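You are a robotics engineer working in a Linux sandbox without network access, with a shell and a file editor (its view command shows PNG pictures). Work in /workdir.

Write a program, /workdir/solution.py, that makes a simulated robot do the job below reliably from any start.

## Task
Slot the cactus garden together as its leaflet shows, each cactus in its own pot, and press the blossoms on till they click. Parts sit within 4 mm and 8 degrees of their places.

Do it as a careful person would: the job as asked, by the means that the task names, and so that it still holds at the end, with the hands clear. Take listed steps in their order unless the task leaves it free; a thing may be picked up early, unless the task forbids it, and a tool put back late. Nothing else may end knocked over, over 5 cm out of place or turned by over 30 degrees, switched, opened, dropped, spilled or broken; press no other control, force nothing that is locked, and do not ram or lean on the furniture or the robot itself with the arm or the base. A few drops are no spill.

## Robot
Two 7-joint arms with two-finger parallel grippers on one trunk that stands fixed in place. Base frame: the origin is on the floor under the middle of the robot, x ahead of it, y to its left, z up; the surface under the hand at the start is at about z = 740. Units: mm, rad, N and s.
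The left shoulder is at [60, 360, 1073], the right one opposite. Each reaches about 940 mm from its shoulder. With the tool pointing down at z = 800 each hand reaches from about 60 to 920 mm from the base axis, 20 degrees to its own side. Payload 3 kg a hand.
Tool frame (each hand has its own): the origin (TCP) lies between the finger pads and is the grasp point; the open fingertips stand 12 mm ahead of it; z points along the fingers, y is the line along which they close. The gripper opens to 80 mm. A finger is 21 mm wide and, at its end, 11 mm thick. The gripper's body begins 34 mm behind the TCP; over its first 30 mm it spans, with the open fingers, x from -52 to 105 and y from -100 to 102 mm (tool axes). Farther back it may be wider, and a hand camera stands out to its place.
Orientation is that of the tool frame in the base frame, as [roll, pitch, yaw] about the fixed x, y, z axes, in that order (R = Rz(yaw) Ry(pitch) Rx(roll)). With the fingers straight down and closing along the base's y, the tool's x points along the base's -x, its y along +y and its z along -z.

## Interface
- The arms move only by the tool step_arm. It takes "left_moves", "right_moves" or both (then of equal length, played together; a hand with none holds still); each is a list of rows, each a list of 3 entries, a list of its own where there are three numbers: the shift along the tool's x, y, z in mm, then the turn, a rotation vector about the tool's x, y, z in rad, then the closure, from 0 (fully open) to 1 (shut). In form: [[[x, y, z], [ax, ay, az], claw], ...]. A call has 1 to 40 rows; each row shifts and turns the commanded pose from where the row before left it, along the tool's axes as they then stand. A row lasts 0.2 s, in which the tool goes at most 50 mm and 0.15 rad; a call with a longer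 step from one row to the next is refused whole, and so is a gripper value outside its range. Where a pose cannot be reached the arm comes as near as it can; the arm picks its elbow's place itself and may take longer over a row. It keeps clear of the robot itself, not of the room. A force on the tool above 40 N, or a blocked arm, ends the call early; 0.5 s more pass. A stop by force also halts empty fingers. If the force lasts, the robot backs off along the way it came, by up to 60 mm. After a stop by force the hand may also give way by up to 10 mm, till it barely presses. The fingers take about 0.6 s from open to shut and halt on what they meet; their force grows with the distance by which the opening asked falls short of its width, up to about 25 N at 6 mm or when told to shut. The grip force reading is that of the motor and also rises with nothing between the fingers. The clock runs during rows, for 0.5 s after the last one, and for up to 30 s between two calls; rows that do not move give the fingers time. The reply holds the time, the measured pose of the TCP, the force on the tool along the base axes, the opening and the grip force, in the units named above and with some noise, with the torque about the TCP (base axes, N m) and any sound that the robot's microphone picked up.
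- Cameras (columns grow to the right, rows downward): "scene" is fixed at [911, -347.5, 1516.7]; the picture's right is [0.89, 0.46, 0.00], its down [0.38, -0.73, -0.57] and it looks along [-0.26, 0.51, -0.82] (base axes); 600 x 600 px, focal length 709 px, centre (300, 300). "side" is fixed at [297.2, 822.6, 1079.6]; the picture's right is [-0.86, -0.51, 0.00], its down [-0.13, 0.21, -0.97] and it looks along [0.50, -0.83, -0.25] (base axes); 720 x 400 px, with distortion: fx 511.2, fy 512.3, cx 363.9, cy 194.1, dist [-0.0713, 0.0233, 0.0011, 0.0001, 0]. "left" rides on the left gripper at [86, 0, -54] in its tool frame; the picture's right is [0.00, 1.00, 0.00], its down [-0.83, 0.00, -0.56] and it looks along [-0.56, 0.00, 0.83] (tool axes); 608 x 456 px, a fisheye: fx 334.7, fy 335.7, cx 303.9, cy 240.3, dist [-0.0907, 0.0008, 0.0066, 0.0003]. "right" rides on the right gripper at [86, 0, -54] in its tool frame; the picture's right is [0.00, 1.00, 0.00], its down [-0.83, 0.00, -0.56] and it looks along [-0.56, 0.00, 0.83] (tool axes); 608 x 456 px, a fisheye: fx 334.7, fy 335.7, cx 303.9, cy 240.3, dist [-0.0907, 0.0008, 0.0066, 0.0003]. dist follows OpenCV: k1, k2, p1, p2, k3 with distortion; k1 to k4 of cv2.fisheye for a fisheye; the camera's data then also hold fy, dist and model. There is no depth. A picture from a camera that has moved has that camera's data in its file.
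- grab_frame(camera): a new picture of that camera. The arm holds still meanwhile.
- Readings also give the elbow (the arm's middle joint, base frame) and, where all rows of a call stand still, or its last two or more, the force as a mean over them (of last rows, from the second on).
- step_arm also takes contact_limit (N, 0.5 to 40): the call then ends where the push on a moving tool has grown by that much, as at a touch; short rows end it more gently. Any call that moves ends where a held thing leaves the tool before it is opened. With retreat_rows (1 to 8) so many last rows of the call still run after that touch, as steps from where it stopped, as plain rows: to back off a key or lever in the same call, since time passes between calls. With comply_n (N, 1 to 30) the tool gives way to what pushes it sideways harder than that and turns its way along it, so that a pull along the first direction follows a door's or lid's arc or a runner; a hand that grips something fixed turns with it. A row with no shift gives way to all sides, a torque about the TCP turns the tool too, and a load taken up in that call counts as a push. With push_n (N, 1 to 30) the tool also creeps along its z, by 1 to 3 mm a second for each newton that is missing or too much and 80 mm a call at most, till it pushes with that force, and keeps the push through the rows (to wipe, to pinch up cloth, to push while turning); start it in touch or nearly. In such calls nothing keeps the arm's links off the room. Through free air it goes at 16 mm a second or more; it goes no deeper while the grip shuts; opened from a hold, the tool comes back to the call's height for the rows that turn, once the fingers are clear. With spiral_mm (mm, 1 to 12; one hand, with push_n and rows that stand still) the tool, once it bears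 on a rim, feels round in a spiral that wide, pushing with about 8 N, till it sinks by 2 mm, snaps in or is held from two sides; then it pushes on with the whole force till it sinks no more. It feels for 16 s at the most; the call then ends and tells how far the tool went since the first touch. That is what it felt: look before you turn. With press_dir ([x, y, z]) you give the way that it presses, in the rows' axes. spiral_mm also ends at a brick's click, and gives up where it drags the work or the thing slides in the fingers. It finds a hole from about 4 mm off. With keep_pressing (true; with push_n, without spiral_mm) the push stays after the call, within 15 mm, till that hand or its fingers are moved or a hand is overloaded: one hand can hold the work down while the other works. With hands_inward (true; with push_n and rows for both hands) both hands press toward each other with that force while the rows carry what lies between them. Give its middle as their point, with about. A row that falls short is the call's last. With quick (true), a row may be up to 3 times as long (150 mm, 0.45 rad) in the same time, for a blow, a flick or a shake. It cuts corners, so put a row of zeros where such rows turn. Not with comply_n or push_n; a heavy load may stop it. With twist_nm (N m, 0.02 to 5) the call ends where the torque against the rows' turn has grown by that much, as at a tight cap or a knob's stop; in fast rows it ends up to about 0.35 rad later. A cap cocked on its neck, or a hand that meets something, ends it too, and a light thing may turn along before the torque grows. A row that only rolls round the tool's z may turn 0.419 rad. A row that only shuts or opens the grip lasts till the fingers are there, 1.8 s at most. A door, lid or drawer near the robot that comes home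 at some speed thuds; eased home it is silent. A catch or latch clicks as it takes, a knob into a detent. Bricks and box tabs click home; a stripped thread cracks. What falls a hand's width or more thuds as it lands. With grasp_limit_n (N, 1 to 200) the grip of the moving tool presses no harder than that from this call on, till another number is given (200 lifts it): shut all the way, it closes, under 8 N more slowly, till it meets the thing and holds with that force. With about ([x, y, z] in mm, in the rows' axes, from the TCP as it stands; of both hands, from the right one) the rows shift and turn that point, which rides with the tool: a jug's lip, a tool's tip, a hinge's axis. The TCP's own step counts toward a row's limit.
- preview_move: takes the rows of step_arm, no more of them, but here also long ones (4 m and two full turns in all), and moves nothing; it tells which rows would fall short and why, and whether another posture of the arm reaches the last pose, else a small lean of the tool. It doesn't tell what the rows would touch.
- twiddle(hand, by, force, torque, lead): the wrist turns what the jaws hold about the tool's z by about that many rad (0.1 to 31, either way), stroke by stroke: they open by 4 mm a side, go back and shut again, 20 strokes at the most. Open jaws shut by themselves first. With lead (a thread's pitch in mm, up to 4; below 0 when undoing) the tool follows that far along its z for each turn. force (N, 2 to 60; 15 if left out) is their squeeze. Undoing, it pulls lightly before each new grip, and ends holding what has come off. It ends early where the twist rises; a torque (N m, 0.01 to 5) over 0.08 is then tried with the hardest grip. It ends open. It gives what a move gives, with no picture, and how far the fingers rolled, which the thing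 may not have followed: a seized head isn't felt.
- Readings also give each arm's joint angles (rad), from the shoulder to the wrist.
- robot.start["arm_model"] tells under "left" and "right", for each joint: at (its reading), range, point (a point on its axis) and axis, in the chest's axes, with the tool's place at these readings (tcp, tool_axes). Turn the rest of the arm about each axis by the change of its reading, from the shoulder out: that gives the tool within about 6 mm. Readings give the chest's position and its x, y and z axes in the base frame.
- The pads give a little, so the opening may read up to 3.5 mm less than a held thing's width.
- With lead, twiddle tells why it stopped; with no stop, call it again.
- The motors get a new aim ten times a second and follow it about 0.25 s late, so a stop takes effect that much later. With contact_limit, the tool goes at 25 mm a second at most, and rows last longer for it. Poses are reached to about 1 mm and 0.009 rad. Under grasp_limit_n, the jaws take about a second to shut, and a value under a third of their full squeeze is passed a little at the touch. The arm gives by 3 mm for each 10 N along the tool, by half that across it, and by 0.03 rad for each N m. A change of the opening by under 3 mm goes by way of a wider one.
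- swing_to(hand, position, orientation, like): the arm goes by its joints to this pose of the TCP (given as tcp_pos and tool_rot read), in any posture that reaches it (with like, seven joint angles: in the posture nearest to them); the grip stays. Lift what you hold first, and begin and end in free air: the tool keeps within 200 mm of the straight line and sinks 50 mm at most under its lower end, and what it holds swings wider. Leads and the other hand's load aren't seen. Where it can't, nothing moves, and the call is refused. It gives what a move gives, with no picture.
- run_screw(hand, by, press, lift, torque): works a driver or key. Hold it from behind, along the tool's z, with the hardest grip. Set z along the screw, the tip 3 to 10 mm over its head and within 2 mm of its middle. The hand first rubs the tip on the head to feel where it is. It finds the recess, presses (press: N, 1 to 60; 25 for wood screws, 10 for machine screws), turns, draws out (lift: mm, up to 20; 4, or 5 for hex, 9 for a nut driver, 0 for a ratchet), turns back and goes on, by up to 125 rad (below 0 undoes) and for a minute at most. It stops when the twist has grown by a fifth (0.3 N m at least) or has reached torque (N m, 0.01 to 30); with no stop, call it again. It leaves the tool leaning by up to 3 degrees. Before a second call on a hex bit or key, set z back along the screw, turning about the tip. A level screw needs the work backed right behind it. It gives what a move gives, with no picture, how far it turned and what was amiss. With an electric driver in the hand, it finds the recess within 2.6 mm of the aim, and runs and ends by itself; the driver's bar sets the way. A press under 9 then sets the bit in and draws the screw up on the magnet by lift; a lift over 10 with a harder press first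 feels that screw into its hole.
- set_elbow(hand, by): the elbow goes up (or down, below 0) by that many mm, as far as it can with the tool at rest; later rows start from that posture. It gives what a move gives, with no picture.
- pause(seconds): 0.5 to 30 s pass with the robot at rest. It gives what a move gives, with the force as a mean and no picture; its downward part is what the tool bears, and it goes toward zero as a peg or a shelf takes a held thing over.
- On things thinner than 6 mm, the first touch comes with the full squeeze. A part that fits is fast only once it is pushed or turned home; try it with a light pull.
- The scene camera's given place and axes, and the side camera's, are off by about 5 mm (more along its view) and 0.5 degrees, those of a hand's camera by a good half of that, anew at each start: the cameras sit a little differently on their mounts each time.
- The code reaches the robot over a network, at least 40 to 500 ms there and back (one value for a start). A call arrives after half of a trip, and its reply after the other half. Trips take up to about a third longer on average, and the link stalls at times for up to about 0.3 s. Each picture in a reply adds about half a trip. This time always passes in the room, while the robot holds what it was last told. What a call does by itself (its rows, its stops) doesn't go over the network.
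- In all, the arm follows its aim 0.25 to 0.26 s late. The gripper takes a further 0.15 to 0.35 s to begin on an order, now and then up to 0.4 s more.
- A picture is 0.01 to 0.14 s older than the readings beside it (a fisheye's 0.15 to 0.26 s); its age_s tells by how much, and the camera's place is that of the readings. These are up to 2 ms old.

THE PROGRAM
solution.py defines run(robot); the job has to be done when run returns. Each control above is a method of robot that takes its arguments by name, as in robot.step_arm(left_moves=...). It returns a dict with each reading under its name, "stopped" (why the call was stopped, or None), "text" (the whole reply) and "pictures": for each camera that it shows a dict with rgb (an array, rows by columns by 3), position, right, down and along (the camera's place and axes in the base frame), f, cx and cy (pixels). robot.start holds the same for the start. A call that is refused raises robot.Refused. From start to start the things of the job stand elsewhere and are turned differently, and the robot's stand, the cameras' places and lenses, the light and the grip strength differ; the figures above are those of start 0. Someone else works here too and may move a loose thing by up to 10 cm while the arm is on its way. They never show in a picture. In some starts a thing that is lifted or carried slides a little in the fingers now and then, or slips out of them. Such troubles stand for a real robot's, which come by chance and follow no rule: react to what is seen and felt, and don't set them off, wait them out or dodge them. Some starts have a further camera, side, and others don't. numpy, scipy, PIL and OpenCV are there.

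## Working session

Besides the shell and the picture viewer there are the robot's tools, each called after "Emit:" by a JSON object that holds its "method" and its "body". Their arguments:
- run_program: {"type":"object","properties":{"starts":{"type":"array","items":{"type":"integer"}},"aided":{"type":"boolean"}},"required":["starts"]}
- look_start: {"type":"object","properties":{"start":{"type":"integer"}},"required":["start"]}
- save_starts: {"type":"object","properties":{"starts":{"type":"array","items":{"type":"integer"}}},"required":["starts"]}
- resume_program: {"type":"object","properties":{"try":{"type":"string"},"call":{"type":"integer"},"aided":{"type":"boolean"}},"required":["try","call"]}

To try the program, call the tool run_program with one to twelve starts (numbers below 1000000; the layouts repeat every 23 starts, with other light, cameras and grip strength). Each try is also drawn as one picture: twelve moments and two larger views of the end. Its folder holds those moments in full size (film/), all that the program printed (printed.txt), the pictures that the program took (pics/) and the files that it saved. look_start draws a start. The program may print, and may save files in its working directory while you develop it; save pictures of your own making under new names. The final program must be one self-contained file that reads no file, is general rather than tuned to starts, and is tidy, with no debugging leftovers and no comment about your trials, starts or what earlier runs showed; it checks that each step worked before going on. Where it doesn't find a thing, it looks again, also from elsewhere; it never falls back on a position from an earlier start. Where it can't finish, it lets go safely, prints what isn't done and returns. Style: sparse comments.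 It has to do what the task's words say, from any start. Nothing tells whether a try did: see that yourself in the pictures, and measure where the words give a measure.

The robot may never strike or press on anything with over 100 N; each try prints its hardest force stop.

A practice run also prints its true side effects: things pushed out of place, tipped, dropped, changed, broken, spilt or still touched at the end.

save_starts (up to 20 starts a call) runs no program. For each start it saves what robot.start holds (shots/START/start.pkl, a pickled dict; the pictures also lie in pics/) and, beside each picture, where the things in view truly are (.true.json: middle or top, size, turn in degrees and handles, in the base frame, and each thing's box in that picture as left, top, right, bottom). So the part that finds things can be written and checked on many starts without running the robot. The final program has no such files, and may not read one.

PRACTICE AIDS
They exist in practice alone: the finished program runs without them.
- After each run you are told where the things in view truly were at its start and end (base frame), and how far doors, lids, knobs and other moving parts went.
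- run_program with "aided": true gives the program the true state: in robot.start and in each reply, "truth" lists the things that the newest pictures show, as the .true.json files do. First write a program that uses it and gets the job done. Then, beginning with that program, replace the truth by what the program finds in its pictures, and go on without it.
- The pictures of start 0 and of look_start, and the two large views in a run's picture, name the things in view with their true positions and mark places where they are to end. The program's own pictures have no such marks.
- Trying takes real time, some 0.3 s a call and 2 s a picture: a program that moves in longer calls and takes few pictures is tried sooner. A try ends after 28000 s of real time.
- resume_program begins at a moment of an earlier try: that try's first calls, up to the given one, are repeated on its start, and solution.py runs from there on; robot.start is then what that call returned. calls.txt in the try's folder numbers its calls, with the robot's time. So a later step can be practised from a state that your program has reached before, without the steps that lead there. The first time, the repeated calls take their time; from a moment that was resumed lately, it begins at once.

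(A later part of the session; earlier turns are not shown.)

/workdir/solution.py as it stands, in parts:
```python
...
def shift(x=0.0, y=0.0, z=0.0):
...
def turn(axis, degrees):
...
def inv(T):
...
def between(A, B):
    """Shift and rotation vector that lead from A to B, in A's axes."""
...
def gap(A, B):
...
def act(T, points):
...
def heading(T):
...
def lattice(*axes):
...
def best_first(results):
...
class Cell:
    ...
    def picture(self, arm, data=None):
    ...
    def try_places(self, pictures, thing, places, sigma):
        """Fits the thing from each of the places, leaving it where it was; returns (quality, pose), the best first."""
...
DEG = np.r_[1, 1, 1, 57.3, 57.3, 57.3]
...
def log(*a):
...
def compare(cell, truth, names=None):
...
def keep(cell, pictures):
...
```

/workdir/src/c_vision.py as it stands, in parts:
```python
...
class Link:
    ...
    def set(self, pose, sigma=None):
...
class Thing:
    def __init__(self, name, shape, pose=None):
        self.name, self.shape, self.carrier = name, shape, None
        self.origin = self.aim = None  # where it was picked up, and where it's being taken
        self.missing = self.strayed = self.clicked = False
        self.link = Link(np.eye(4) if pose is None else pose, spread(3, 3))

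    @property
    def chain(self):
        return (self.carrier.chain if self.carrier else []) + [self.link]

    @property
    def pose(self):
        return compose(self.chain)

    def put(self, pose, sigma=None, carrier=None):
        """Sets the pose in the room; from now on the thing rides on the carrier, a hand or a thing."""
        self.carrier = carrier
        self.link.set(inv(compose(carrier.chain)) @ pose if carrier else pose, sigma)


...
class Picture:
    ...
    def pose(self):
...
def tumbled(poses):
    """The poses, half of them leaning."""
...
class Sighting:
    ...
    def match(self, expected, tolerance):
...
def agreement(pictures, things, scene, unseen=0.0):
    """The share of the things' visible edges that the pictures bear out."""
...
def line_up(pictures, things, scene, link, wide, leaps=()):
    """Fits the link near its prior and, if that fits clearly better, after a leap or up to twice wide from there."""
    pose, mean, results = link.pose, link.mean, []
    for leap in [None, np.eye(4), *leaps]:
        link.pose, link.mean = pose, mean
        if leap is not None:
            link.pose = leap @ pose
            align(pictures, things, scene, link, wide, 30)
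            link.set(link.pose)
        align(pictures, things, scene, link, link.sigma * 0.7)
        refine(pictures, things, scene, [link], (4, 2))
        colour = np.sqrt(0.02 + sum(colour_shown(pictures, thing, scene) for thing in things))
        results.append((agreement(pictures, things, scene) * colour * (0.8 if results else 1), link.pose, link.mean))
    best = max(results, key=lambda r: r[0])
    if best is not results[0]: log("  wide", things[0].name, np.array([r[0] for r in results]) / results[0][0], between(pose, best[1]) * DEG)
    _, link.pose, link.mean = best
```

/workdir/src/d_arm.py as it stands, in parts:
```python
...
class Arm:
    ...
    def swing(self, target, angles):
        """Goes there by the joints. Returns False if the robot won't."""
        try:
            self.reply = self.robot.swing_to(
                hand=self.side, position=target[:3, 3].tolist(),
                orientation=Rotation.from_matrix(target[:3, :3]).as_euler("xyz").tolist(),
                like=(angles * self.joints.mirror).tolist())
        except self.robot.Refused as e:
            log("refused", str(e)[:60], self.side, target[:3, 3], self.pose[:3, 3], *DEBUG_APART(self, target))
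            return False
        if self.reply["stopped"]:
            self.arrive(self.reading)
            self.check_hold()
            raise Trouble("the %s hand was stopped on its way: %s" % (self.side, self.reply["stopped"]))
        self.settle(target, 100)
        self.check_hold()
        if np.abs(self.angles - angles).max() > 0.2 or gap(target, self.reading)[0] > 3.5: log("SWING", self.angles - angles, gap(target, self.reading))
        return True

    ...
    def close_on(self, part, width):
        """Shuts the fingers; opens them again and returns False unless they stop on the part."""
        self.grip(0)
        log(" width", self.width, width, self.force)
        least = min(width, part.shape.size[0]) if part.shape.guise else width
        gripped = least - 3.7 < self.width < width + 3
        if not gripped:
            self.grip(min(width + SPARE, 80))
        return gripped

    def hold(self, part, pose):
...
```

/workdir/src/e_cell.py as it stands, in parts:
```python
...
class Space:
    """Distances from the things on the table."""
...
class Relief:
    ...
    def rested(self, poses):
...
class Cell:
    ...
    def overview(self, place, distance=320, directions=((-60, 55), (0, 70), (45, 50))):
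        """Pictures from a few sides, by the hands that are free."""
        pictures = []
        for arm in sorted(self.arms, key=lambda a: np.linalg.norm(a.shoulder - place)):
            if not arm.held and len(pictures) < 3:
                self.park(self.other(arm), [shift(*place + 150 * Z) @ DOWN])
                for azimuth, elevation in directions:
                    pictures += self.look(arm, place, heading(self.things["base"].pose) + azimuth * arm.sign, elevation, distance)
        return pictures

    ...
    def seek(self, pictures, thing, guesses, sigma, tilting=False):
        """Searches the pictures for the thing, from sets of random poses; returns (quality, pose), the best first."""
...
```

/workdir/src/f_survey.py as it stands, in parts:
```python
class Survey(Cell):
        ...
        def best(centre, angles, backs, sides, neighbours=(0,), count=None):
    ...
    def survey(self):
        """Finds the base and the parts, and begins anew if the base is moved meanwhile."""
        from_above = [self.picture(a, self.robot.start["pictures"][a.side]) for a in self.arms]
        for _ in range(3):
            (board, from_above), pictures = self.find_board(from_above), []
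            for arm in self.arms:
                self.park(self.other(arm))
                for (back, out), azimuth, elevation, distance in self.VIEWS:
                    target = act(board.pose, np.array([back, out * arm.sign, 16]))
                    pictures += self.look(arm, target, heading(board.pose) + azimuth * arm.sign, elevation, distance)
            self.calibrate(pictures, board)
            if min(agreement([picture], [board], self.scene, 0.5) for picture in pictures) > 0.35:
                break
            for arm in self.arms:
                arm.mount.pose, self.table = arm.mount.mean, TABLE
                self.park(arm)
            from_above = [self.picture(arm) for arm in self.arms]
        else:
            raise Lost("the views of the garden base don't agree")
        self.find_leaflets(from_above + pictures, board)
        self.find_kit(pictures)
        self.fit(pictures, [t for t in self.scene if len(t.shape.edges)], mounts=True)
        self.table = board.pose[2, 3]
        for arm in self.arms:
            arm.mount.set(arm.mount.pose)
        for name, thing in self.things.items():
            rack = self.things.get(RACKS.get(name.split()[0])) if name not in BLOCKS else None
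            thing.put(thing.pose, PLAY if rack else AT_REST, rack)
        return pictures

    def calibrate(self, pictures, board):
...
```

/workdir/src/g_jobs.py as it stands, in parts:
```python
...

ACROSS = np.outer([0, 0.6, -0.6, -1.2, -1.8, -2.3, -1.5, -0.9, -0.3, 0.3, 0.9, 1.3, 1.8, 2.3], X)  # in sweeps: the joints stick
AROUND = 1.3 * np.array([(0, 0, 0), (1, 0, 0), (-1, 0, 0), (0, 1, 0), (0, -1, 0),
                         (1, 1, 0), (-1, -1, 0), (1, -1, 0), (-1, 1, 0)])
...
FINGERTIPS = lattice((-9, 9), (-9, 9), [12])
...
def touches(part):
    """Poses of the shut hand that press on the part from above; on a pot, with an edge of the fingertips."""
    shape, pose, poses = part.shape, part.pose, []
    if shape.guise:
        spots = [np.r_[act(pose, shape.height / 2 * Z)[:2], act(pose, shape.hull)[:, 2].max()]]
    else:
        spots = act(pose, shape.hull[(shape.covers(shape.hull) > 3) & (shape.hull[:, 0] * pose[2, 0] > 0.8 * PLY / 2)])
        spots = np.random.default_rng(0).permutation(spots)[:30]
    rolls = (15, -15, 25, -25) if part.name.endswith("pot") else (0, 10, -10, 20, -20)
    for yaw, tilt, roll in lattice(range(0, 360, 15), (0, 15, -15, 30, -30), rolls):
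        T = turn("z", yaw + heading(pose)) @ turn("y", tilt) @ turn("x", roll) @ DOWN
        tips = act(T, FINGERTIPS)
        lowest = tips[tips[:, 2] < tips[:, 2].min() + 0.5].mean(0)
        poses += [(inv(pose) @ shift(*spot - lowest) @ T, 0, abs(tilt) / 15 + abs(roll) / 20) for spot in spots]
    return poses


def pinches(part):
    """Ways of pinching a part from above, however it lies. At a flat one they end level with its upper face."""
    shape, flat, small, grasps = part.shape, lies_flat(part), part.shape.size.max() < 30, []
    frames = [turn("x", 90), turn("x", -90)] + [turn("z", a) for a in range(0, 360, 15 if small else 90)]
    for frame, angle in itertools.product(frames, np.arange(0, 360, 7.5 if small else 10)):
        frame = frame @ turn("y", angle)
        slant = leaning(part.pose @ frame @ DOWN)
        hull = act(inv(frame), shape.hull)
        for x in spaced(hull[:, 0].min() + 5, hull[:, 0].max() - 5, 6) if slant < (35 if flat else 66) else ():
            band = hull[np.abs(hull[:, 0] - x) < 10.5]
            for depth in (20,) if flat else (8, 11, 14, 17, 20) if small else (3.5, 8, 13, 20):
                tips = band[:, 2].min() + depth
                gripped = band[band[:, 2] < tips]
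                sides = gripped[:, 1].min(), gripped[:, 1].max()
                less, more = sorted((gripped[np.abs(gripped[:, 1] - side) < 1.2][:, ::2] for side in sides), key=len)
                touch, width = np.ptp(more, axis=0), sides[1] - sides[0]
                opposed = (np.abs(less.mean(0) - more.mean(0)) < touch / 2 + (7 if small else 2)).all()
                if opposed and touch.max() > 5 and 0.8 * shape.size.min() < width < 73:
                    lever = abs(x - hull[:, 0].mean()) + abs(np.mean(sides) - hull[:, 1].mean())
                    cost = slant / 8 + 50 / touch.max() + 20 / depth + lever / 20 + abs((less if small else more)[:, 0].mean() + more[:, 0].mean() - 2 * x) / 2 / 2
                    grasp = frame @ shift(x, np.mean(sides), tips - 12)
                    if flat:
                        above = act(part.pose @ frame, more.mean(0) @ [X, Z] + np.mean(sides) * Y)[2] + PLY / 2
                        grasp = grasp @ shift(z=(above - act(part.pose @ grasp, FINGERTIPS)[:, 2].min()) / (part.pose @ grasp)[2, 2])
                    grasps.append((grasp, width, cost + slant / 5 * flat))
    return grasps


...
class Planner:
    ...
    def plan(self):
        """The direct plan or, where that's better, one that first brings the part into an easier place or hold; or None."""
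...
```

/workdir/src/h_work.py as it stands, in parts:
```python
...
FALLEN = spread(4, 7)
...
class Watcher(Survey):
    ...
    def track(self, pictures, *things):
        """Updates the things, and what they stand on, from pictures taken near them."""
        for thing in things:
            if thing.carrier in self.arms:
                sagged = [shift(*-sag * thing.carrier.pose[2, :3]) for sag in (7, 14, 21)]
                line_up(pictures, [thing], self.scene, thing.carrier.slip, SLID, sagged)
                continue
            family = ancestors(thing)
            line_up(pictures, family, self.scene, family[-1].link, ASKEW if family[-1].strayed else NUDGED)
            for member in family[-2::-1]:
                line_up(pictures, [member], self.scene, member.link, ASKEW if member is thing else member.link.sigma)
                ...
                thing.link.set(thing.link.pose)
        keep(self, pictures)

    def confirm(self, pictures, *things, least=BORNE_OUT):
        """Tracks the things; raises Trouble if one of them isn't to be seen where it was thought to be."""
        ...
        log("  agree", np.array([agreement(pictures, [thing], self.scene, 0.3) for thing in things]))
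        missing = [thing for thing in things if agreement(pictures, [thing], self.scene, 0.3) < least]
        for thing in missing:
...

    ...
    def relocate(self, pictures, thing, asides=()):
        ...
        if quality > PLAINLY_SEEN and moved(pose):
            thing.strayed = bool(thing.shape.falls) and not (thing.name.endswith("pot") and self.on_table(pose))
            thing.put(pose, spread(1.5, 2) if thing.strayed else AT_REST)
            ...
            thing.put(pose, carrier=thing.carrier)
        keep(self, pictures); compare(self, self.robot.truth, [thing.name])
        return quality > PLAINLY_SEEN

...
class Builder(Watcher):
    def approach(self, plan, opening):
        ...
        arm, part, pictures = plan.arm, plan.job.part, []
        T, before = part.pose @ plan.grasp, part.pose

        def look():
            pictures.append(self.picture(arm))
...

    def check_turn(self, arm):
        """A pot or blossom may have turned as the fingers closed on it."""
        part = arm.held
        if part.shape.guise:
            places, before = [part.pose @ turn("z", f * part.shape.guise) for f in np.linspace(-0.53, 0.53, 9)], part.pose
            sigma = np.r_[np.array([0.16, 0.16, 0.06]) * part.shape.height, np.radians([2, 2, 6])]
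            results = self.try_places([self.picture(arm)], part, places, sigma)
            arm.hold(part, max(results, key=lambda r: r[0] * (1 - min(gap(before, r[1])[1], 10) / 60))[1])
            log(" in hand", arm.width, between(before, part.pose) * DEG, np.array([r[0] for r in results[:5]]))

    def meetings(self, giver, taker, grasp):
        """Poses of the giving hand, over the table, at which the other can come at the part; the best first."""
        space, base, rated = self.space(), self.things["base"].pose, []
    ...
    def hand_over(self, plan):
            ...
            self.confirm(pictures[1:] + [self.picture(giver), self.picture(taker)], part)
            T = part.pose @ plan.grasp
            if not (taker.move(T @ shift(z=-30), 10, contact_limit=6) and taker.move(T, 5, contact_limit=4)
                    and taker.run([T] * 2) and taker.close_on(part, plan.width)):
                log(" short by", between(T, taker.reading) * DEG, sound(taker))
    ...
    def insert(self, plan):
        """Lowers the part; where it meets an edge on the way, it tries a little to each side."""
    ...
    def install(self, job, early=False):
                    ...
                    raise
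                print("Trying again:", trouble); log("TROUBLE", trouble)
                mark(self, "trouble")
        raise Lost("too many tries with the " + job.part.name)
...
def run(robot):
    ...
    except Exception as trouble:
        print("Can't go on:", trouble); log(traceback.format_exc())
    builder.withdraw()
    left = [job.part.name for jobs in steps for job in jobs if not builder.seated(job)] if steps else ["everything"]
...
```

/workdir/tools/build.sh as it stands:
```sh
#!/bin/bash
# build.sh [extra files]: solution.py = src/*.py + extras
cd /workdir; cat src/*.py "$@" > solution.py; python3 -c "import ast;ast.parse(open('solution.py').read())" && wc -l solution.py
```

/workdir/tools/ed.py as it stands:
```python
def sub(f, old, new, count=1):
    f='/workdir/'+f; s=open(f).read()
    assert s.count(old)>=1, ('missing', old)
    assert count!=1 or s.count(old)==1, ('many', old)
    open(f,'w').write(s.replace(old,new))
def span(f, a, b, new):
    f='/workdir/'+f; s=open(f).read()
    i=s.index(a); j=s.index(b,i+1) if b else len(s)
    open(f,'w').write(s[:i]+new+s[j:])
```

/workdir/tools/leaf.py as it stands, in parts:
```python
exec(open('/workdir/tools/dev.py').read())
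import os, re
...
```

```bash
cd /workdir && cp -r src bak/src_036 && python3 - <<'E'
import sys; sys.path.insert(0,'/workdir/tools')
from ed import *
H='src/h_work.py'
span(H,'    def check_turn(self, arm):','    def meetings(','''    def check_turn(self, arm):
        """A pot or blossom may have turned, and a pot shifted, as the fingers closed on it."""
        part, before = arm.held, arm.held.pose
        if part.shape.guise:
            places = [shift(*aside * arm.pose[:3, 0]) @ before @ turn("z", share * part.shape.guise)
                      for aside, share in lattice((0, 10, -10) if part.is_pot else (0,), np.linspace(-0.53, 0.53, 9))]
            sigma = np.r_[np.array([0.16, 0.16, 0.06]) * part.shape.height, np.radians([2, 2, 6])]
            results = self.try_places([self.picture(arm)], part, places, sigma)
            arm.hold(part, max(results, key=lambda r: r[0] * (1 - min(gap(before, r[1])[1], 10) / 60))[1])
            log(" in hand", arm.width, between(before, part.pose) * DEG, np.array([r[0] for r in results[:5]]))

''')
sub('src/c_vision.py','''        self.name, self.shape, self.carrier = name, shape, None
''','''        self.name, self.shape, self.carrier, self.is_pot = name, shape, None, name.endswith("pot")
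''')
sub(H,'thing.name.endswith("pot")','thing.is_pot')
sub('src/g_jobs.py','part.name.endswith("pot")','part.is_pot')
sub('src/g_jobs.py','t.name.endswith("pot")','t.is_pot')
sub(H,'missing = [thing for thing in things if agreement(pictures, [thing], self.scene, 0.3) < least]',
 'missing = [t for t in things if agreement(pictures, [t], self.scene, 0.3) < least + 0.12 * t.is_pot]')
# debug statements on lines of their own
sub('src/c_vision.py','''    best = max(results, key=lambda r: r[0])
    if best is not results[0]: log("  wide", things[0].name, np.array([r[0] for r in results]) / results[0][0], between(pose, best[1]) * DEG)
    _, link.pose, link.mean = best
''','''    _, link.pose, link.mean = best_first(results)[0]
    if link.pose is not results[0][1]: log("  wide", things[0].name, np.array([r[0] for r in results]) / results[0][0], between(pose, link.pose) * DEG)
''')
sub('src/d_arm.py','''        except self.robot.Refused as e:
            log("refused", str(e)[:60],''','''        except self.robot.Refused:
            log("refused", traceback.format_exc().strip().split("\\n")[-1][-60:],''')
sub('src/d_arm.py','''    @property
    def force(self):
        return np.array(self.reply[self.side + "_force"])

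''','')
sub('src/d_arm.py','log(" width", self.width, width, self.force)','log(" width", self.width, width, self.reply[self.side + "_force"])')
sub(H,'''        keep(self, pictures); compare(self, self.robot.truth, [thing.name])
''','''        keep(self, pictures)
        compare(self, self.robot.truth, [thing.name])
''')
sub(H,'''print("Trying again:", trouble); log("TROUBLE", trouble)''','''print("Trying again:", trouble)
                log("TROUBLE", trouble)''')
sub(H,'''print("Can't go on:", trouble); log(traceback.format_exc())''','''print("Can't go on:", trouble)
        log(traceback.format_exc())''')
sub(H,'''        T, before = part.pose @ plan.grasp, part.pose
''','''        T = part.pose @ plan.grasp
        before = part.pose  # dbg
''')
sub(H,'''        before = part.pose
        self.confirm([self.picture(arm)], part)
''','''        before = part.pose  # dbg
        self.confirm([self.picture(arm)], part)
''')
sub('src/f_survey.py','        return pictures\n','        return pictures  # dbg\n')
sub('src/g_jobs.py','''                    cost = slant / 8 + 50 / touch.max() + 20 / depth + lever / 20 + abs((less if small else more)[:, 0].mean() + more[:, 0].mean() - 2 * x) / 2 / 2
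''','''                    aside = abs(((less if small else more)[:, 0].mean() + more[:, 0].mean()) / 2 - x)
                    cost = slant / 8 + 50 / touch.max() + 20 / depth + lever / 20 + aside / 2
''')
E
cat > tools/final.py <<'E'
import re,glob,ast,sys
out=[]
for f in sorted(glob.glob('/workdir/src/*.py')):
    for l in open(f):
        s=l.strip()
        if re.match(r'(log|keep|mark|compare)\(',s) or s.endswith('# dbg') or re.match(r'if .*: log\(',s): continue
        out.append(l)
t=''.join(out).rstrip('\n')+'\n'
ast.parse(t)
open(sys.argv[1] if len(sys.argv)>1 else '/workdir/solution.py','w').write(t)
print(len(out),'lines; longest',max(map(len,out)))
# names
import builtins,symtable
tree=ast.parse(t)
top=symtable.symtable(t,'s','exec')
defined={s.get_name() for s in top.get_symbols() if s.is_assigned() or s.is_imported() or s.is_namespace()}
used=set()
def walk(tab):
    for s in tab.get_symbols():
        if s.is_referenced() and (s.is_global() or tab is top):
            used.add(s.get_name())
            if s.get_name() not in defined and not hasattr(builtins,s.get_name()): print('UNDEFINED',s.get_name(),tab.get_name())
    if tab.get_type()=='function':
        def free(t): return {s.get_name() for c in t.get_children() for s in c.get_symbols() if s.is_free()} | {n for c in t.get_children() for n in free(c)}
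        for s in tab.get_symbols():
            if s.is_local() and not s.is_referenced() and s.get_name() not in free(tab) and s.get_name() not in ('_','self') and not s.get_name().startswith('.'): print('unused local',s.get_name(),'in',tab.get_name())
    for c in tab.get_children(): walk(c)
walk(top)
print('unused globals',defined-used-{'run'})
attrs={n.attr for n in ast.walk(tree) if isinstance(n,ast.Attribute) and isinstance(n.ctx,ast.Load)}
meth={n.name for c in ast.walk(tree) if isinstance(c,ast.ClassDef) for n in c.body if isinstance(n,ast.FunctionDef)}
stored={n.attr for n in ast.walk(tree) if isinstance(n,ast.Attribute) and isinstance(n.ctx,ast.Store)}
print('unused attrs',(meth|stored)-attrs-{'__init__'})
E
python3 tools/final.py /workdir/v/final.py; grep -nE "truth|DEG|pickle|open\(|log\(|sound|dbg" v/final.py; awk 'length>130{print FILENAME": "FNR": "length}' v/final.py
```

```text
2319 lines; longest 134
unused local step in border
unused local corner in octagon
unused local things in sightings
unused local scene in sightings
unused local reach in sightings
unused local padded in align
unused local closure in rows
unused local without in space
unused local wrist in wall_room
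unused local drawn in route
unused local rest in route
unused local pull in route
unused local mounts in fit
unused local tilting in seek
unused local shape in seek
unused local twins in seek
unused local blanked in seek
unused local up in find_leaflets
unused local centre in best
unused local part in clear_of_palm
unused local height in grasps_on
unused local width in grasps_on
unused local tilts in grasps_on
unused local cost in grasps_on
unused local lowest in touches
unused local grasps in pot_job
unused local job in holds
unused local extra in endings
unused local ways in endings
unused local dearest in staged
unused local bottom in free_places
unused local hands in viewpoints
unused local least in confirm
unused local pose in whereabouts
unused local rng in polish
unused local in_use in set_down
unused local pose in seated
unused globals set()
unused attrs set()
80:# log(R/G), log(B/G), least and greatest brightness against the table's
368:    logs = np.log(pixels + 4)
380:        logs = np.log(self.rgb + 4)
382:        self.light = np.log((self.rgb.max(2) + self.rgb.mean(2) + 2) / (2 * np.float32(white[1])))
409:            beyond = np.maximum(0, np.maximum(np.log(dim) - self.light, self.light - np.log(bright)))
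v/final.py: 1417: 133
v/final.py: 1679: 132
```

```bash
cd /workdir && sed -n '1417p;1679p' v/final.py; python3 - <<'E'
import sys; sys.path.insert(0,'/workdir/tools')
from ed import *
s=open('/workdir/tools/final.py').read()
i=s.index("    if tab.get_type()=='function':"); j=s.index("    for c in tab.get_children(): walk(c)")
s=s[:i]+s[j:]+'''
for fn in ast.walk(tree):
    if isinstance(fn,ast.FunctionDef):
        names=[n for n in ast.walk(fn) if isinstance(n,ast.Name)]
        un={n.id for n in names if isinstance(n.ctx,ast.Store)}|{a.arg for a in fn.args.args}
        un-={n.id for n in names if isinstance(n.ctx,ast.Load)}|{'_','self'}
        if un: print('unused in',fn.name,un)
'''
open('/workdir/tools/final.py','w').write(s)
sub('src/g_jobs.py','''ACROSS = np.outer([0, 0.6, -0.6, -1.2, -1.8, -2.3, -1.5, -0.9, -0.3, 0.3, 0.9, 1.3, 1.8, 2.3], X)  # in sweeps: the joints stick
''','''# offsets to try at a slot, in sweeps because the joints stick, and at a hole
ACROSS = np.outer([0, 0.6, -0.6, -1.2, -1.8, -2.3, -1.5, -0.9, -0.3, 0.3, 0.9, 1.3, 1.8, 2.3], X)
''')
E
python3 tools/final.py /workdir/v/final.py;  awk 'length>124{print FNR": "$0}' v/final.py
```

```text
                        grasp = grasp @ shift(z=(above - act(part.pose @ grasp, FINGERTIPS)[:, 2].min()) / (part.pose @ grasp)[2, 2])
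        floor = Space([t for t in self.cell.scene if t is not part and act(t.pose, t.shape.hull)[:, 2].max() > bottom + 5], -np.inf)
2320 lines; longest 134
unused globals set()
unused attrs set()
517:     for count, brood, mm, rad in ((6 * keep, 60, 9, 0.3), (3 * keep, 60, 4, 0.12), (2 * keep, 60, 2, 0.05), (keep, 1, 0, 0)):
945: RACKS = {"fence": "fence block", "broad": "broad rack", "sign": "broad rack", "pegged": "pegged rack", "blossom": "pegged rack"}
1151:                     pictures += self.look(arm, place, heading(self.things["base"].pose) + azimuth * arm.sign, elevation, distance)
1418:                         grasp = grasp @ shift(z=(above - act(part.pose @ grasp, FINGERTIPS)[:, 2].min()) / (part.pose @ grasp)[2, 2])
1680:         floor = Space([t for t in self.cell.scene if t is not part and act(t.pose, t.shape.hull)[:, 2].max() > bottom + 5], -np.inf)
1856:                 found += self.seek(pictures, thing, [relief.rested(tumbled(around @ fall)) for fall in shape.falls], FALLEN, True)
1860:                 results.append((quality * (0.95 if thing.strayed else 0.8), min(alike, key=lambda T: gap(thing.pose, T)[1])))
1873:         quality, pose = self.try_places(pictures, thing, [pose @ inv(middle)], np.r_[3, 3, 3, 0.005 + 0.07 * np.eye(3)[axis]])[0]
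1943:         places = relief.rested(np.array([self.things["base"].pose @ shift(x, y) @ turn("z", angle) @ attitude for x, y, angle
```

```bash
cd /workdir && python3 - <<'E'
import sys; sys.path.insert(0,'/workdir/tools')
from ed import *
sub('src/c_vision.py','''    for count, brood, mm, rad in ((6 * keep, 60, 9, 0.3), (3 * keep, 60, 4, 0.12), (2 * keep, 60, 2, 0.05), (keep, 1, 0, 0)):
''','''    rounds = (6 * keep, 60, 9, 0.3), (3 * keep, 60, 4, 0.12), (2 * keep, 60, 2, 0.05), (keep, 1, 0, 0)
    for count, brood, mm, rad in rounds:
''')
sub('src/e_cell.py','''"sign": "broad rack", "pegged"''','''"sign": "broad rack",
         "pegged"''')
sub('src/e_cell.py','''        pictures = []
        for arm in sorted(self.arms, key=lambda a: np.linalg.norm(a.shoulder - place)):''','''        pictures, ahead = [], heading(self.things["base"].pose)
        for arm in sorted(self.arms, key=lambda a: np.linalg.norm(a.shoulder - place)):''')
sub('src/e_cell.py','''heading(self.things["base"].pose) + azimuth * arm.sign, elevation''','''ahead + azimuth * arm.sign, elevation''')
sub('src/g_jobs.py','''                        grasp = grasp @ shift(z=(above - act(part.pose @ grasp, FINGERTIPS)[:, 2].min()) / (part.pose @ grasp)[2, 2])
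''','''                        hand = part.pose @ grasp
                        grasp = grasp @ shift(z=(above - act(hand, FINGERTIPS)[:, 2].min()) / hand[2, 2])
''')
sub('src/g_jobs.py','''        floor = Space([t for t in self.cell.scene if t is not part and act(t.pose, t.shape.hull)[:, 2].max() > bottom + 5], -np.inf)
''','''        taller = [t for t in self.cell.scene if t is not part and act(t.pose, t.shape.hull)[:, 2].max() > bottom + 5]
        floor = Space(taller, -np.inf)
''')
H='src/h_work.py'
sub(H,'''                found += self.seek(pictures, thing, [relief.rested(tumbled(around @ fall)) for fall in shape.falls], FALLEN, True)
''','''                lying = [relief.rested(tumbled(around @ fall)) for fall in shape.falls]
                found += self.seek(pictures, thing, lying, FALLEN, True)
''')
sub(H,'''                results.append((quality * (0.95 if thing.strayed else 0.8), min(alike, key=lambda T: gap(thing.pose, T)[1])))
''','''                pose = min(alike, key=lambda T: gap(thing.pose, T)[1])
                results.append((quality * (0.95 if thing.strayed else 0.8), pose))
''')
sub(H,'''        quality, pose = self.try_places(pictures, thing, [pose @ inv(middle)], np.r_[3, 3, 3, 0.005 + 0.07 * np.eye(3)[axis]])[0]
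''','''        sigma = np.r_[3, 3, 3, 0.005 + 0.07 * np.eye(3)[axis]]
        quality, pose = self.try_places(pictures, thing, [pose @ inv(middle)], sigma)[0]
''')
sub(H,'''        places = relief.rested(np.array([self.things["base"].pose @ shift(x, y) @ turn("z", angle) @ attitude for x, y, angle
                                         in lattice(range(-90, 121, 30), range(-300, 301, 30), range(0, 360, 45))]))
''','''        base, grid = self.things["base"].pose, lattice(range(-90, 121, 30), range(-300, 301, 30), range(0, 360, 45))
        places = relief.rested(np.array([base @ shift(x, y) @ turn("z", angle) @ attitude for x, y, angle in grid]))
''')
E
python3 tools/final.py && cp solution.py bak/final_a.py
```

```text
2327 lines; longest 125
unused globals set()
unused attrs set()
```

Emit:
{"method": "run_program", "body": {"starts": [100,101,102,103,104,105], "aided": false}}

```text
start 100: the program ran to its end; ended at 1555 s after 631 calls; force stops 0; side effects: none; picture: runs/037_start100/film.png
truly, at the start (base frame, mm): garden base middle [716.0, -6.0, 748.0], turned -89.0 degrees; picket fence middle [609.0, -26.0, 780.0], turned -96.0 degrees; yellow sign middle [623.0, 220.0, 768.0], turned -86.0 degrees; blue pot middle [812.0, -103.0, 756.0], turned -90.0 degrees; broad round cactus half middle [672.0, 223.0, 789.0], turned -86.0 degrees; pegged round cactus half middle [759.0, -190.0, 793.0], turned -2.0 degrees; orange pot middle [812.0, 73.0, 756.0], turned -90.0 degrees; broad tall cactus half middle [802.0, 232.0, 801.0], turned -86.0 degrees; pegged tall cactus half middle [757.0, -271.0, 806.0], turned -2.0 degrees; cream pot middle [812.0, -15.0, 756.0], turned -90.0 degrees; broad paddle cactus half middle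 [737.0, 228.0, 793.0], turned -86.0 degrees; pegged paddle cactus half middle [758.0, -232.0, 796.0], turned -2.0 degrees; pink blossom middle [684.0, -190.0, 769.0], turned -2.0 degrees; pink blossom middle [682.0, -270.0, 769.0], turned -2.0 degrees; pink blossom middle [646.0, -229.0, 769.0], turned -2.0 degrees; slotted block middle [708.0, -230.0, 753.0], turned -92.0 degrees
truly, at the end (base frame, mm): garden base middle [715.0, -6.0, 748.0], turned -89.0 degrees; picket fence middle [759.0, -5.0, 780.0], turned -89.0 degrees; yellow sign middle [671.0, -6.0, 762.0], turned 91.0 degrees; blue pot middle [713.0, 81.0, 766.0], turned -89.0 degrees; broad round cactus half middle [713.0, 82.0, 801.0], turned -89.0 degrees; pegged round cactus half middle [713.0, 81.0, 805.0], turned -179.0 degrees; orange pot middle [715.0, -6.0, 766.0], turned -89.0 degrees; broad tall cactus half middle [715.0, -5.0, 813.0], turned -89.0 degrees; pegged tall cactus half middle [715.0, -5.0, 818.0], turned -179.0 degrees; cream pot middle [718.0, -94.0, 766.0], turned 91.0 degrees; broad paddle cactus half middle [718.0, -94.0, 805.0], turned 91.0 degrees; pegged paddle cactus half middle [718.0, -94.0, 808.0], turned 2.0 degrees; pink blossom middle [713.0, 81.0, 853.0], turned 59.0 degrees; pink blossom middle [718.0, -94.0, 859.0], turned 0.0 degrees; pink blossom middle [715.0, -5.0, 879.0], turned 1.0 degrees; steel roller middle [655.0, -460.0, 761.0], turned -90.0 degrees
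The cactus garden is complete.

start 101: the program ran to its end; ended at 1551 s after 634 calls; force stops 0; side effects: none; picture: runs/037_start101/film.png
truly, at the start (base frame, mm): garden base middle [703.0, -31.0, 748.0], turned -89.0 degrees; picket fence middle [590.0, 30.0, 780.0], turned -88.0 degrees; yellow sign middle [606.0, 221.0, 768.0], turned -92.0 degrees; blue pot middle [805.0, -110.0, 756.0], turned -87.0 degrees; broad round cactus half middle [656.0, 219.0, 789.0], turned -92.0 degrees; pegged round cactus half middle [774.0, -199.0, 793.0], turned 1.0 degrees; orange pot middle [801.0, 58.0, 756.0], turned -98.0 degrees; broad tall cactus half middle [786.0, 214.0, 801.0], turned -92.0 degrees; pegged tall cactus half middle [776.0, -281.0, 806.0], turned 1.0 degrees; cream pot middle [797.0, -29.0, 756.0], turned -91.0 degrees; broad paddle cactus half middle [721.0, 216.0, 793.0], turned -92.0 degrees; pegged paddle cactus half middle [775.0, -241.0, 796.0], turned 1.0 degrees; pink blossom middle [699.0, -202.0, 769.0], turned 1.0 degrees; pink blossom middle [701.0, -282.0, 769.0], turned 1.0 degrees; pink blossom middle [663.0, -243.0, 769.0], turned 1.0 degrees; slotted block middle [696.0, 217.0, 751.0], turned -92.0 degrees
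truly, at the end (base frame, mm): garden base middle [703.0, -31.0, 748.0], turned -89.0 degrees; picket fence middle [746.0, -31.0, 780.0], turned -89.0 degrees; yellow sign middle [658.0, -32.0, 762.0], turned 91.0 degrees; blue pot middle [702.0, 56.0, 766.0], turned 91.0 degrees; broad round cactus half middle [702.0, 56.0, 801.0], turned -89.0 degrees; pegged round cactus half middle [703.0, 56.0, 805.0], turned -179.0 degrees; orange pot middle [703.0, -31.0, 766.0], turned 91.0 degrees; broad tall cactus half middle [704.0, -30.0, 813.0], turned -89.0 degrees; pegged tall cactus half middle [704.0, -31.0, 818.0], turned -179.0 degrees; cream pot middle [704.0, -119.0, 766.0], turned -89.0 degrees; broad paddle cactus half middle [703.0, -119.0, 805.0], turned -89.0 degrees; pegged paddle cactus half middle [703.0, -118.0, 808.0], turned 1.0 degrees; pink blossom middle [703.0, -118.0, 859.0], turned 1.0 degrees; pink blossom middle [704.0, -30.0, 879.0], turned -178.0 degrees; pink blossom middle [703.0, 56.0, 853.0], turned 59.0 degrees; steel roller middle [655.0, -460.0, 761.0], turned -90.0 degrees
Trying again: the blue pot is not to be seen in its place
The cactus garden is complete.

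start 102: the program ran to its end; ended at 1433 s after 621 calls; force stops 0; side effects: none; picture: runs/037_start102/film.png
truly, at the start (base frame, mm): garden base middle [580.0, -219.0, 748.0], turned -45.0 degrees; picket fence middle [484.0, -264.0, 780.0], turned -46.0 degrees; yellow sign middle [352.0, -132.0, 768.0], turned -36.0 degrees; blue pot middle [844.0, -319.0, 756.0], turned 144.0 degrees; broad round cactus half middle [381.0, -92.0, 789.0], turned -36.0 degrees; pegged round cactus half middle [718.0, -318.0, 793.0], turned 45.0 degrees; orange pot middle [530.0, 103.0, 756.0], turned -126.0 degrees; broad tall cactus half middle [458.0, 14.0, 801.0], turned -36.0 degrees; pegged tall cactus half middle [775.0, -375.0, 806.0], turned 45.0 degrees; cream pot middle [608.0, -115.0, 756.0], turned -44.0 degrees; broad paddle cactus half middle [420.0, -39.0, 793.0], turned -36.0 degrees; pegged paddle cactus half middle [747.0, -347.0, 796.0], turned 45.0 degrees; pink blossom middle [666.0, -372.0, 769.0], turned 45.0 degrees; pink blossom middle [723.0, -428.0, 769.0], turned 45.0 degrees; pink blossom middle [668.0, -426.0, 769.0], turned 45.0 degrees; cactus garden leaflet middle [748.0, -51.0, 873.0], turned -45.0 degrees
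truly, at the end (base frame, mm): garden base middle [579.0, -219.0, 748.0], turned -45.0 degrees; picket fence middle [610.0, -189.0, 780.0], turned -45.0 degrees; yellow sign middle [548.0, -250.0, 762.0], turned 135.0 degrees; blue pot middle [517.0, -158.0, 766.0], turned -45.0 degrees; broad round cactus half middle [518.0, -158.0, 801.0], turned 135.0 degrees; pegged round cactus half middle [518.0, -158.0, 805.0], turned 45.0 degrees; orange pot middle [579.0, -219.0, 766.0], turned -45.0 degrees; broad tall cactus half middle [578.0, -219.0, 813.0], turned 135.0 degrees; pegged tall cactus half middle [579.0, -219.0, 818.0], turned 45.0 degrees; cream pot middle [641.0, -282.0, 766.0], turned 135.0 degrees; broad paddle cactus half middle [641.0, -282.0, 805.0], turned 135.0 degrees; pegged paddle cactus half middle [640.0, -282.0, 808.0], turned 45.0 degrees; pink blossom middle [518.0, -158.0, 853.0], turned -86.0 degrees; pink blossom middle [640.0, -282.0, 859.0], turned 45.0 degrees; pink blossom middle [579.0, -219.0, 879.0], turned 46.0 degrees; fence block middle [484.0, -264.0, 748.0], turned -46.0 degrees
Trying again: no way to the place of the orange pot
Trying again: the right hand can't line up the sign
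Trying again: the sign won't go in
The cactus garden is complete.

start 103: the program ran to its end; ended at 1264 s after 554 calls; force stops 0; side effects: none; picture: runs/037_start103/film.png
truly, at the start (base frame, mm): garden base middle [704.0, -21.0, 748.0], turned -88.0 degrees; picket fence middle [594.0, -25.0, 780.0], turned -92.0 degrees; yellow sign middle [594.0, 213.0, 768.0], turned -88.0 degrees; blue pot middle [799.0, -230.0, 756.0], turned -180.0 degrees; broad round cactus half middle [644.0, 215.0, 789.0], turned -88.0 degrees; pegged round cactus half middle [720.0, -215.0, 793.0], turned -6.0 degrees; orange pot middle [852.0, 252.0, 756.0], turned 54.0 degrees; broad tall cactus half middle [774.0, 219.0, 801.0], turned -88.0 degrees; pegged tall cactus half middle [712.0, -296.0, 806.0], turned -6.0 degrees; cream pot middle [809.0, 2.0, 756.0], turned -93.0 degrees; broad paddle cactus half middle [709.0, 217.0, 793.0], turned -88.0 degrees; pegged paddle cactus half middle [716.0, -257.0, 796.0], turned -6.0 degrees; pink blossom middle [646.0, -208.0, 769.0], turned -6.0 degrees; pink blossom middle [637.0, -288.0, 769.0], turned -6.0 degrees; pink blossom middle [605.0, -244.0, 769.0], turned -6.0 degrees; slotted block middle [666.0, -251.0, 753.0], turned -96.0 degrees
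truly, at the end (base frame, mm): garden base middle [704.0, -22.0, 748.0], turned -88.0 degrees; picket fence middle [748.0, -20.0, 780.0], turned -88.0 degrees; yellow sign middle [660.0, -24.0, 762.0], turned 92.0 degrees; blue pot middle [700.0, 66.0, 766.0], turned -88.0 degrees; broad round cactus half middle [700.0, 66.0, 801.0], turned -88.0 degrees; pegged round cactus half middle [699.0, 65.0, 805.0], turned 2.0 degrees; orange pot middle [703.0, -22.0, 766.0], turned 93.0 degrees; broad tall cactus half middle [703.0, -22.0, 813.0], turned -87.0 degrees; pegged tall cactus half middle [703.0, -22.0, 818.0], turned -177.0 degrees; cream pot middle [707.0, -110.0, 766.0], turned -88.0 degrees; broad paddle cactus half middle [707.0, -110.0, 805.0], turned -88.0 degrees; pegged paddle cactus half middle [706.0, -110.0, 808.0], turned -178.0 degrees; pink blossom middle [699.0, 65.0, 853.0], turned -63.0 degrees; pink blossom middle [706.0, -110.0, 859.0], turned -61.0 degrees; pink blossom middle [703.0, -22.0, 879.0], turned 3.0 degrees; steel roller middle [655.0, -460.0, 761.0], turned -90.0 degrees
The cactus garden is complete.

start 104: the program ran to its end; ended at 789 s after 332 calls; force stops 0; side effects: cg fence is still touched; picture: runs/037_start104/film.png
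truly, at the start (base frame, mm): garden base middle [705.0, 35.0, 748.0], turned -90.0 degrees; picket fence middle [608.0, 35.0, 780.0], turned -90.0 degrees; yellow sign middle [583.0, 284.0, 768.0], turned -87.0 degrees; blue pot middle [802.0, -110.0, 756.0], turned -89.0 degrees; broad round cactus half middle [633.0, 286.0, 789.0], turned -87.0 degrees; pegged round cactus half middle [703.0, -145.0, 793.0], turned -1.0 degrees; orange pot middle [807.0, 130.0, 756.0], turned -96.0 degrees; broad tall cactus half middle [763.0, 294.0, 801.0], turned -87.0 degrees; pegged tall cactus half middle [701.0, -226.0, 806.0], turned -1.0 degrees; cream pot middle [812.0, 35.0, 756.0], turned -90.0 degrees; broad paddle cactus half middle [698.0, 290.0, 793.0], turned -87.0 degrees; pegged paddle cactus half middle [702.0, -187.0, 796.0], turned -1.0 degrees; pink blossom middle [628.0, -145.0, 769.0], turned -1.0 degrees; pink blossom middle [626.0, -225.0, 769.0], turned -1.0 degrees; pink blossom middle [590.0, -184.0, 769.0], turned -1.0 degrees; slotted block middle [673.0, 289.0, 751.0], turned -87.0 degrees
truly, at the end (base frame, mm): garden base middle [697.0, 96.0, 748.0], turned -91.0 degrees; picket fence middle [740.0, 46.0, 792.0], turned -91.0 degrees; yellow sign middle [583.0, 284.0, 768.0], turned -87.0 degrees; blue pot middle [802.0, -110.0, 756.0], turned -89.0 degrees; broad round cactus half middle [633.0, 286.0, 789.0], turned -87.0 degrees; pegged round cactus half middle [703.0, -145.0, 793.0], turned -1.0 degrees; orange pot middle [807.0, 130.0, 756.0], turned -96.0 degrees; broad tall cactus half middle [763.0, 294.0, 801.0], turned -87.0 degrees; pegged tall cactus half middle [701.0, -226.0, 806.0], turned -1.0 degrees; cream pot middle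 [799.0, 49.0, 756.0], turned -90.0 degrees; broad paddle cactus half middle [698.0, 290.0, 793.0], turned -87.0 degrees; pegged paddle cactus half middle [702.0, -187.0, 796.0], turned -1.0 degrees; pink blossom middle [628.0, -145.0, 769.0], turned -1.0 degrees; pink blossom middle [626.0, -225.0, 769.0], turned -1.0 degrees; pink blossom middle [590.0, -184.0, 769.0], turned -1.0 degrees; fence block middle [608.0, 35.0, 748.0], turned -90.0 degrees
Trying again: the fence won't go in
Trying again: the fence won't go in
Trying again: the fence won't go in
Trying again: the fence won't go in
Trying again: the fence is not to be seen in its place
Can't go on: there's no room to set down the fence
Not done: fence, blue pot, cream pot, orange pot, broad round, broad tall, broad paddle, pegged round, pegged tall, pegged paddle, blossom 0, blossom 1, blossom 2, sign

start 105: the program ran to its end; ended at 1226 s after 529 calls; force stops 0; side effects: none; picture: runs/037_start105/film.png
truly, at the start (base frame, mm): garden base middle [703.0, 35.0, 748.0], turned -88.0 degrees; picket fence middle [597.0, 62.0, 780.0], turned -95.0 degrees; yellow sign middle [602.0, 259.0, 768.0], turned -95.0 degrees; blue pot middle [806.0, -101.0, 756.0], turned -89.0 degrees; broad round cactus half middle [651.0, 254.0, 789.0], turned -95.0 degrees; pegged round cactus half middle [724.0, -160.0, 793.0], turned -11.0 degrees; orange pot middle [805.0, 134.0, 756.0], turned -86.0 degrees; broad tall cactus half middle [781.0, 242.0, 801.0], turned -95.0 degrees; pegged tall cactus half middle [708.0, -240.0, 806.0], turned -11.0 degrees; cream pot middle [806.0, 4.0, 756.0], turned -78.0 degrees; broad paddle cactus half middle [716.0, 248.0, 793.0], turned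 -95.0 degrees; pegged paddle cactus half middle [716.0, -201.0, 796.0], turned -11.0 degrees; pink blossom middle [650.0, -148.0, 769.0], turned -11.0 degrees; pink blossom middle [635.0, -226.0, 769.0], turned -11.0 degrees; pink blossom middle [606.0, -180.0, 769.0], turned -11.0 degrees; slotted block middle [667.0, -192.0, 753.0], turned -101.0 degrees
truly, at the end (base frame, mm): garden base middle [703.0, 35.0, 748.0], turned -88.0 degrees; picket fence middle [747.0, 38.0, 780.0], turned -88.0 degrees; yellow sign middle [660.0, 33.0, 762.0], turned -87.0 degrees; blue pot middle [700.0, 124.0, 766.0], turned -88.0 degrees; broad round cactus half middle [700.0, 124.0, 801.0], turned 92.0 degrees; pegged round cactus half middle [700.0, 124.0, 805.0], turned -178.0 degrees; orange pot middle [703.0, 35.0, 766.0], turned -88.0 degrees; broad tall cactus half middle [703.0, 34.0, 813.0], turned 93.0 degrees; pegged tall cactus half middle [703.0, 34.0, 818.0], turned -177.0 degrees; cream pot middle [707.0, -52.0, 766.0], turned 93.0 degrees; broad paddle cactus half middle [708.0, -52.0, 805.0], turned -88.0 degrees; pegged paddle cactus half middle [708.0, -52.0, 808.0], turned -177.0 degrees; pink blossom middle [700.0, 124.0, 853.0], turned -113.0 degrees; pink blossom middle [703.0, 34.0, 879.0], turned 112.0 degrees; pink blossom middle [708.0, -52.0, 859.0], turned 116.0 degrees; steel roller middle [655.0, -410.0, 761.0], turned -90.0 degrees
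Not done: sign
```

View /workdir/runs/037_start104/film.png

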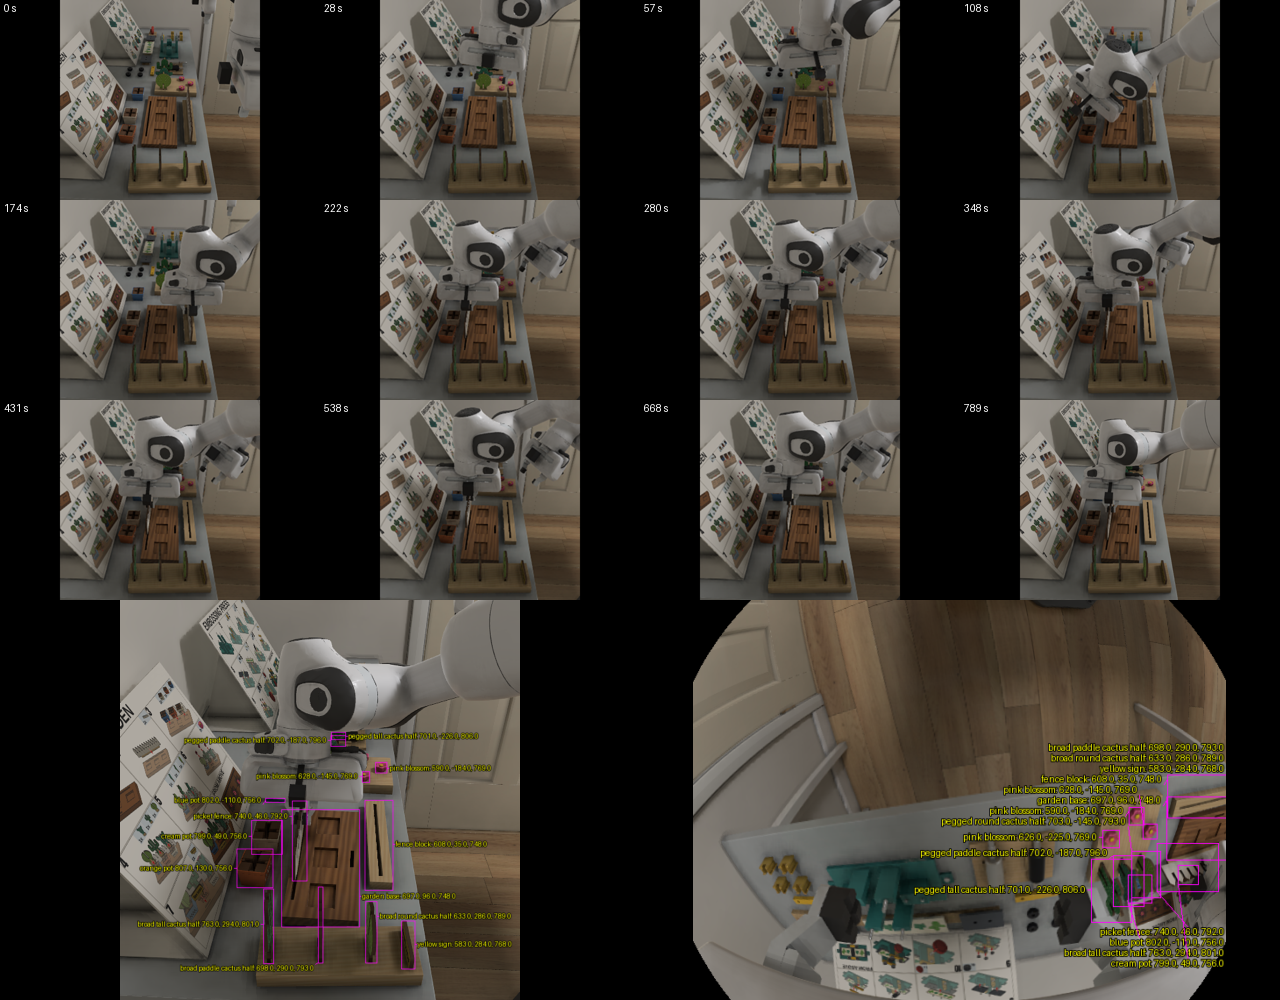

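View /workdir/runs/037_start105/film.png

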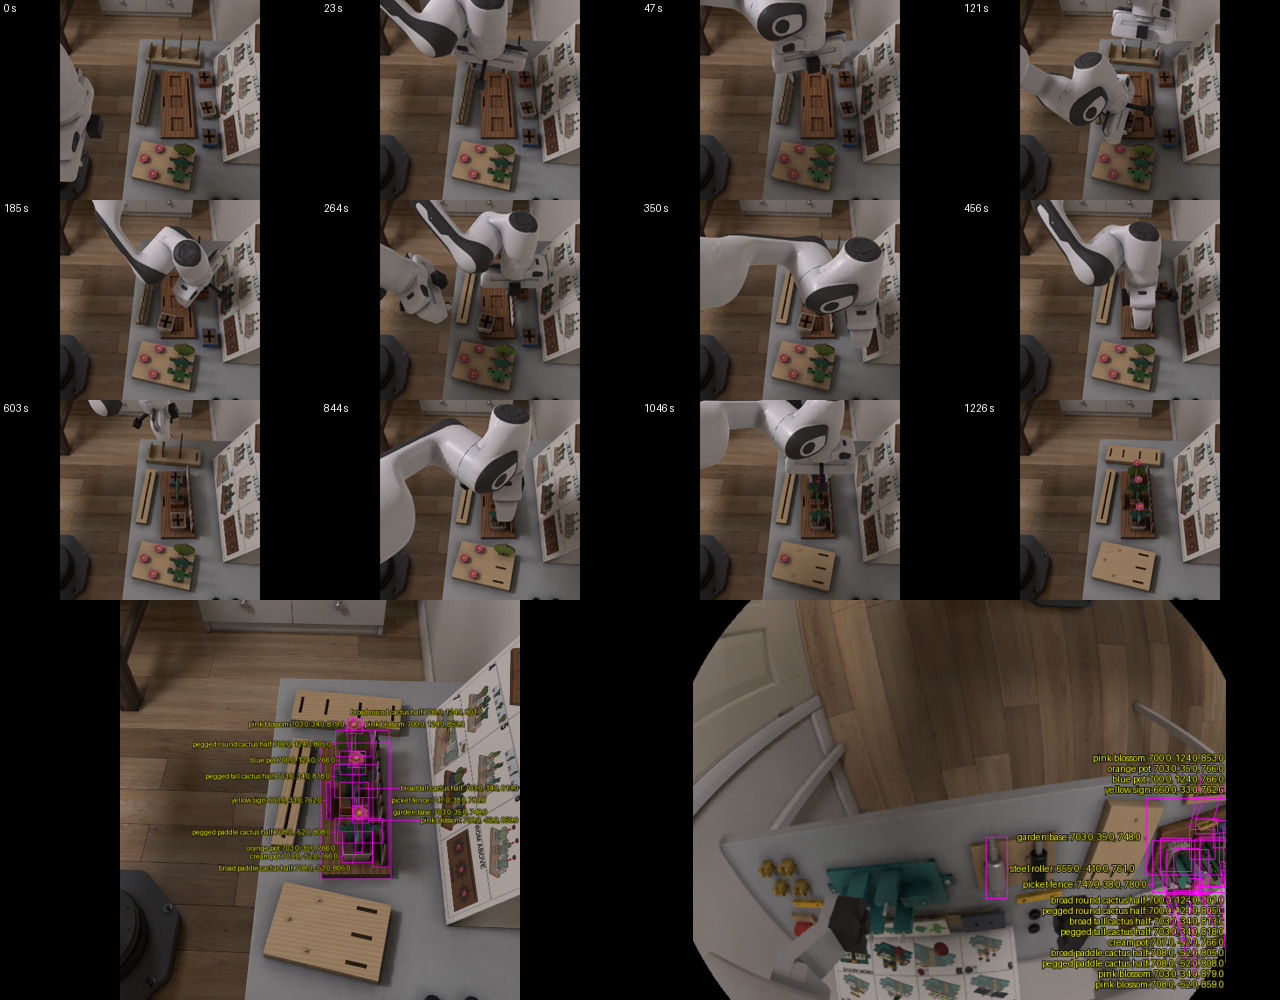

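```bash
cd /workdir; ls runs/037_start104 runs/037_start104/pics | head -100; head -5 runs/037_start104/calls.txt | cut -c1-300
```

```text
runs/037_start104:
calls.txt
film
film.png
pics
printed.txt
solution.py

runs/037_start104/pics:
000_left.json
000_left.png
000_right.json
000_right.png
000_scene.json
000_scene.png
000_side.json
000_side.png
004_left.json
004_left.png
006_left.json
006_left.png
009_left.json
009_left.png
011_left.json
011_left.png
014_left.json
014_left.png
016_left.json
016_left.png
019_left.json
019_left.png
023_right.json
023_right.png
025_right.json
025_right.png
028_right.json
028_right.png
030_right.json
030_right.png
033_right.json
033_right.png
035_right.json
035_right.png
038_right.json
038_right.png
044_left.json
044_left.png
047_left.json
047_left.png
054_left.json
054_left.png
060_left.json
060_left.png
065_left.json
065_left.png
076_left.json
076_left.png
077_right.json
077_right.png
080_left.json
080_left.png
081_right.json
081_right.png
105_left.json
105_left.png
106_right.json
106_right.png
109_left.json
109_left.png
110_right.json
110_right.png
140_left.json
140_left.png
141_right.json
141_right.png
145_left.json
145_left.png
146_right.json
146_right.png
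168_left.json
168_left.png
169_right.json
169_right.png
172_left.json
172_left.png
173_right.json
173_right.png
203_left.json
203_left.png
204_right.json
204_right.png
208_left.json
208_left.png
209_right.json
209_right.png
230_left.json
230_left.png
231_right.json
231_right.png
235_left.json
1 4.0 s swing_to
2 6.8 s swing_to
3 7.1 s grab_frame
4 9.4 s swing_to
5 9.7 s grab_frame
```

```bash
cd /workdir && tools/build.sh exp/dbg.py exp/e6.py
```

```text
2537 solution.py
```

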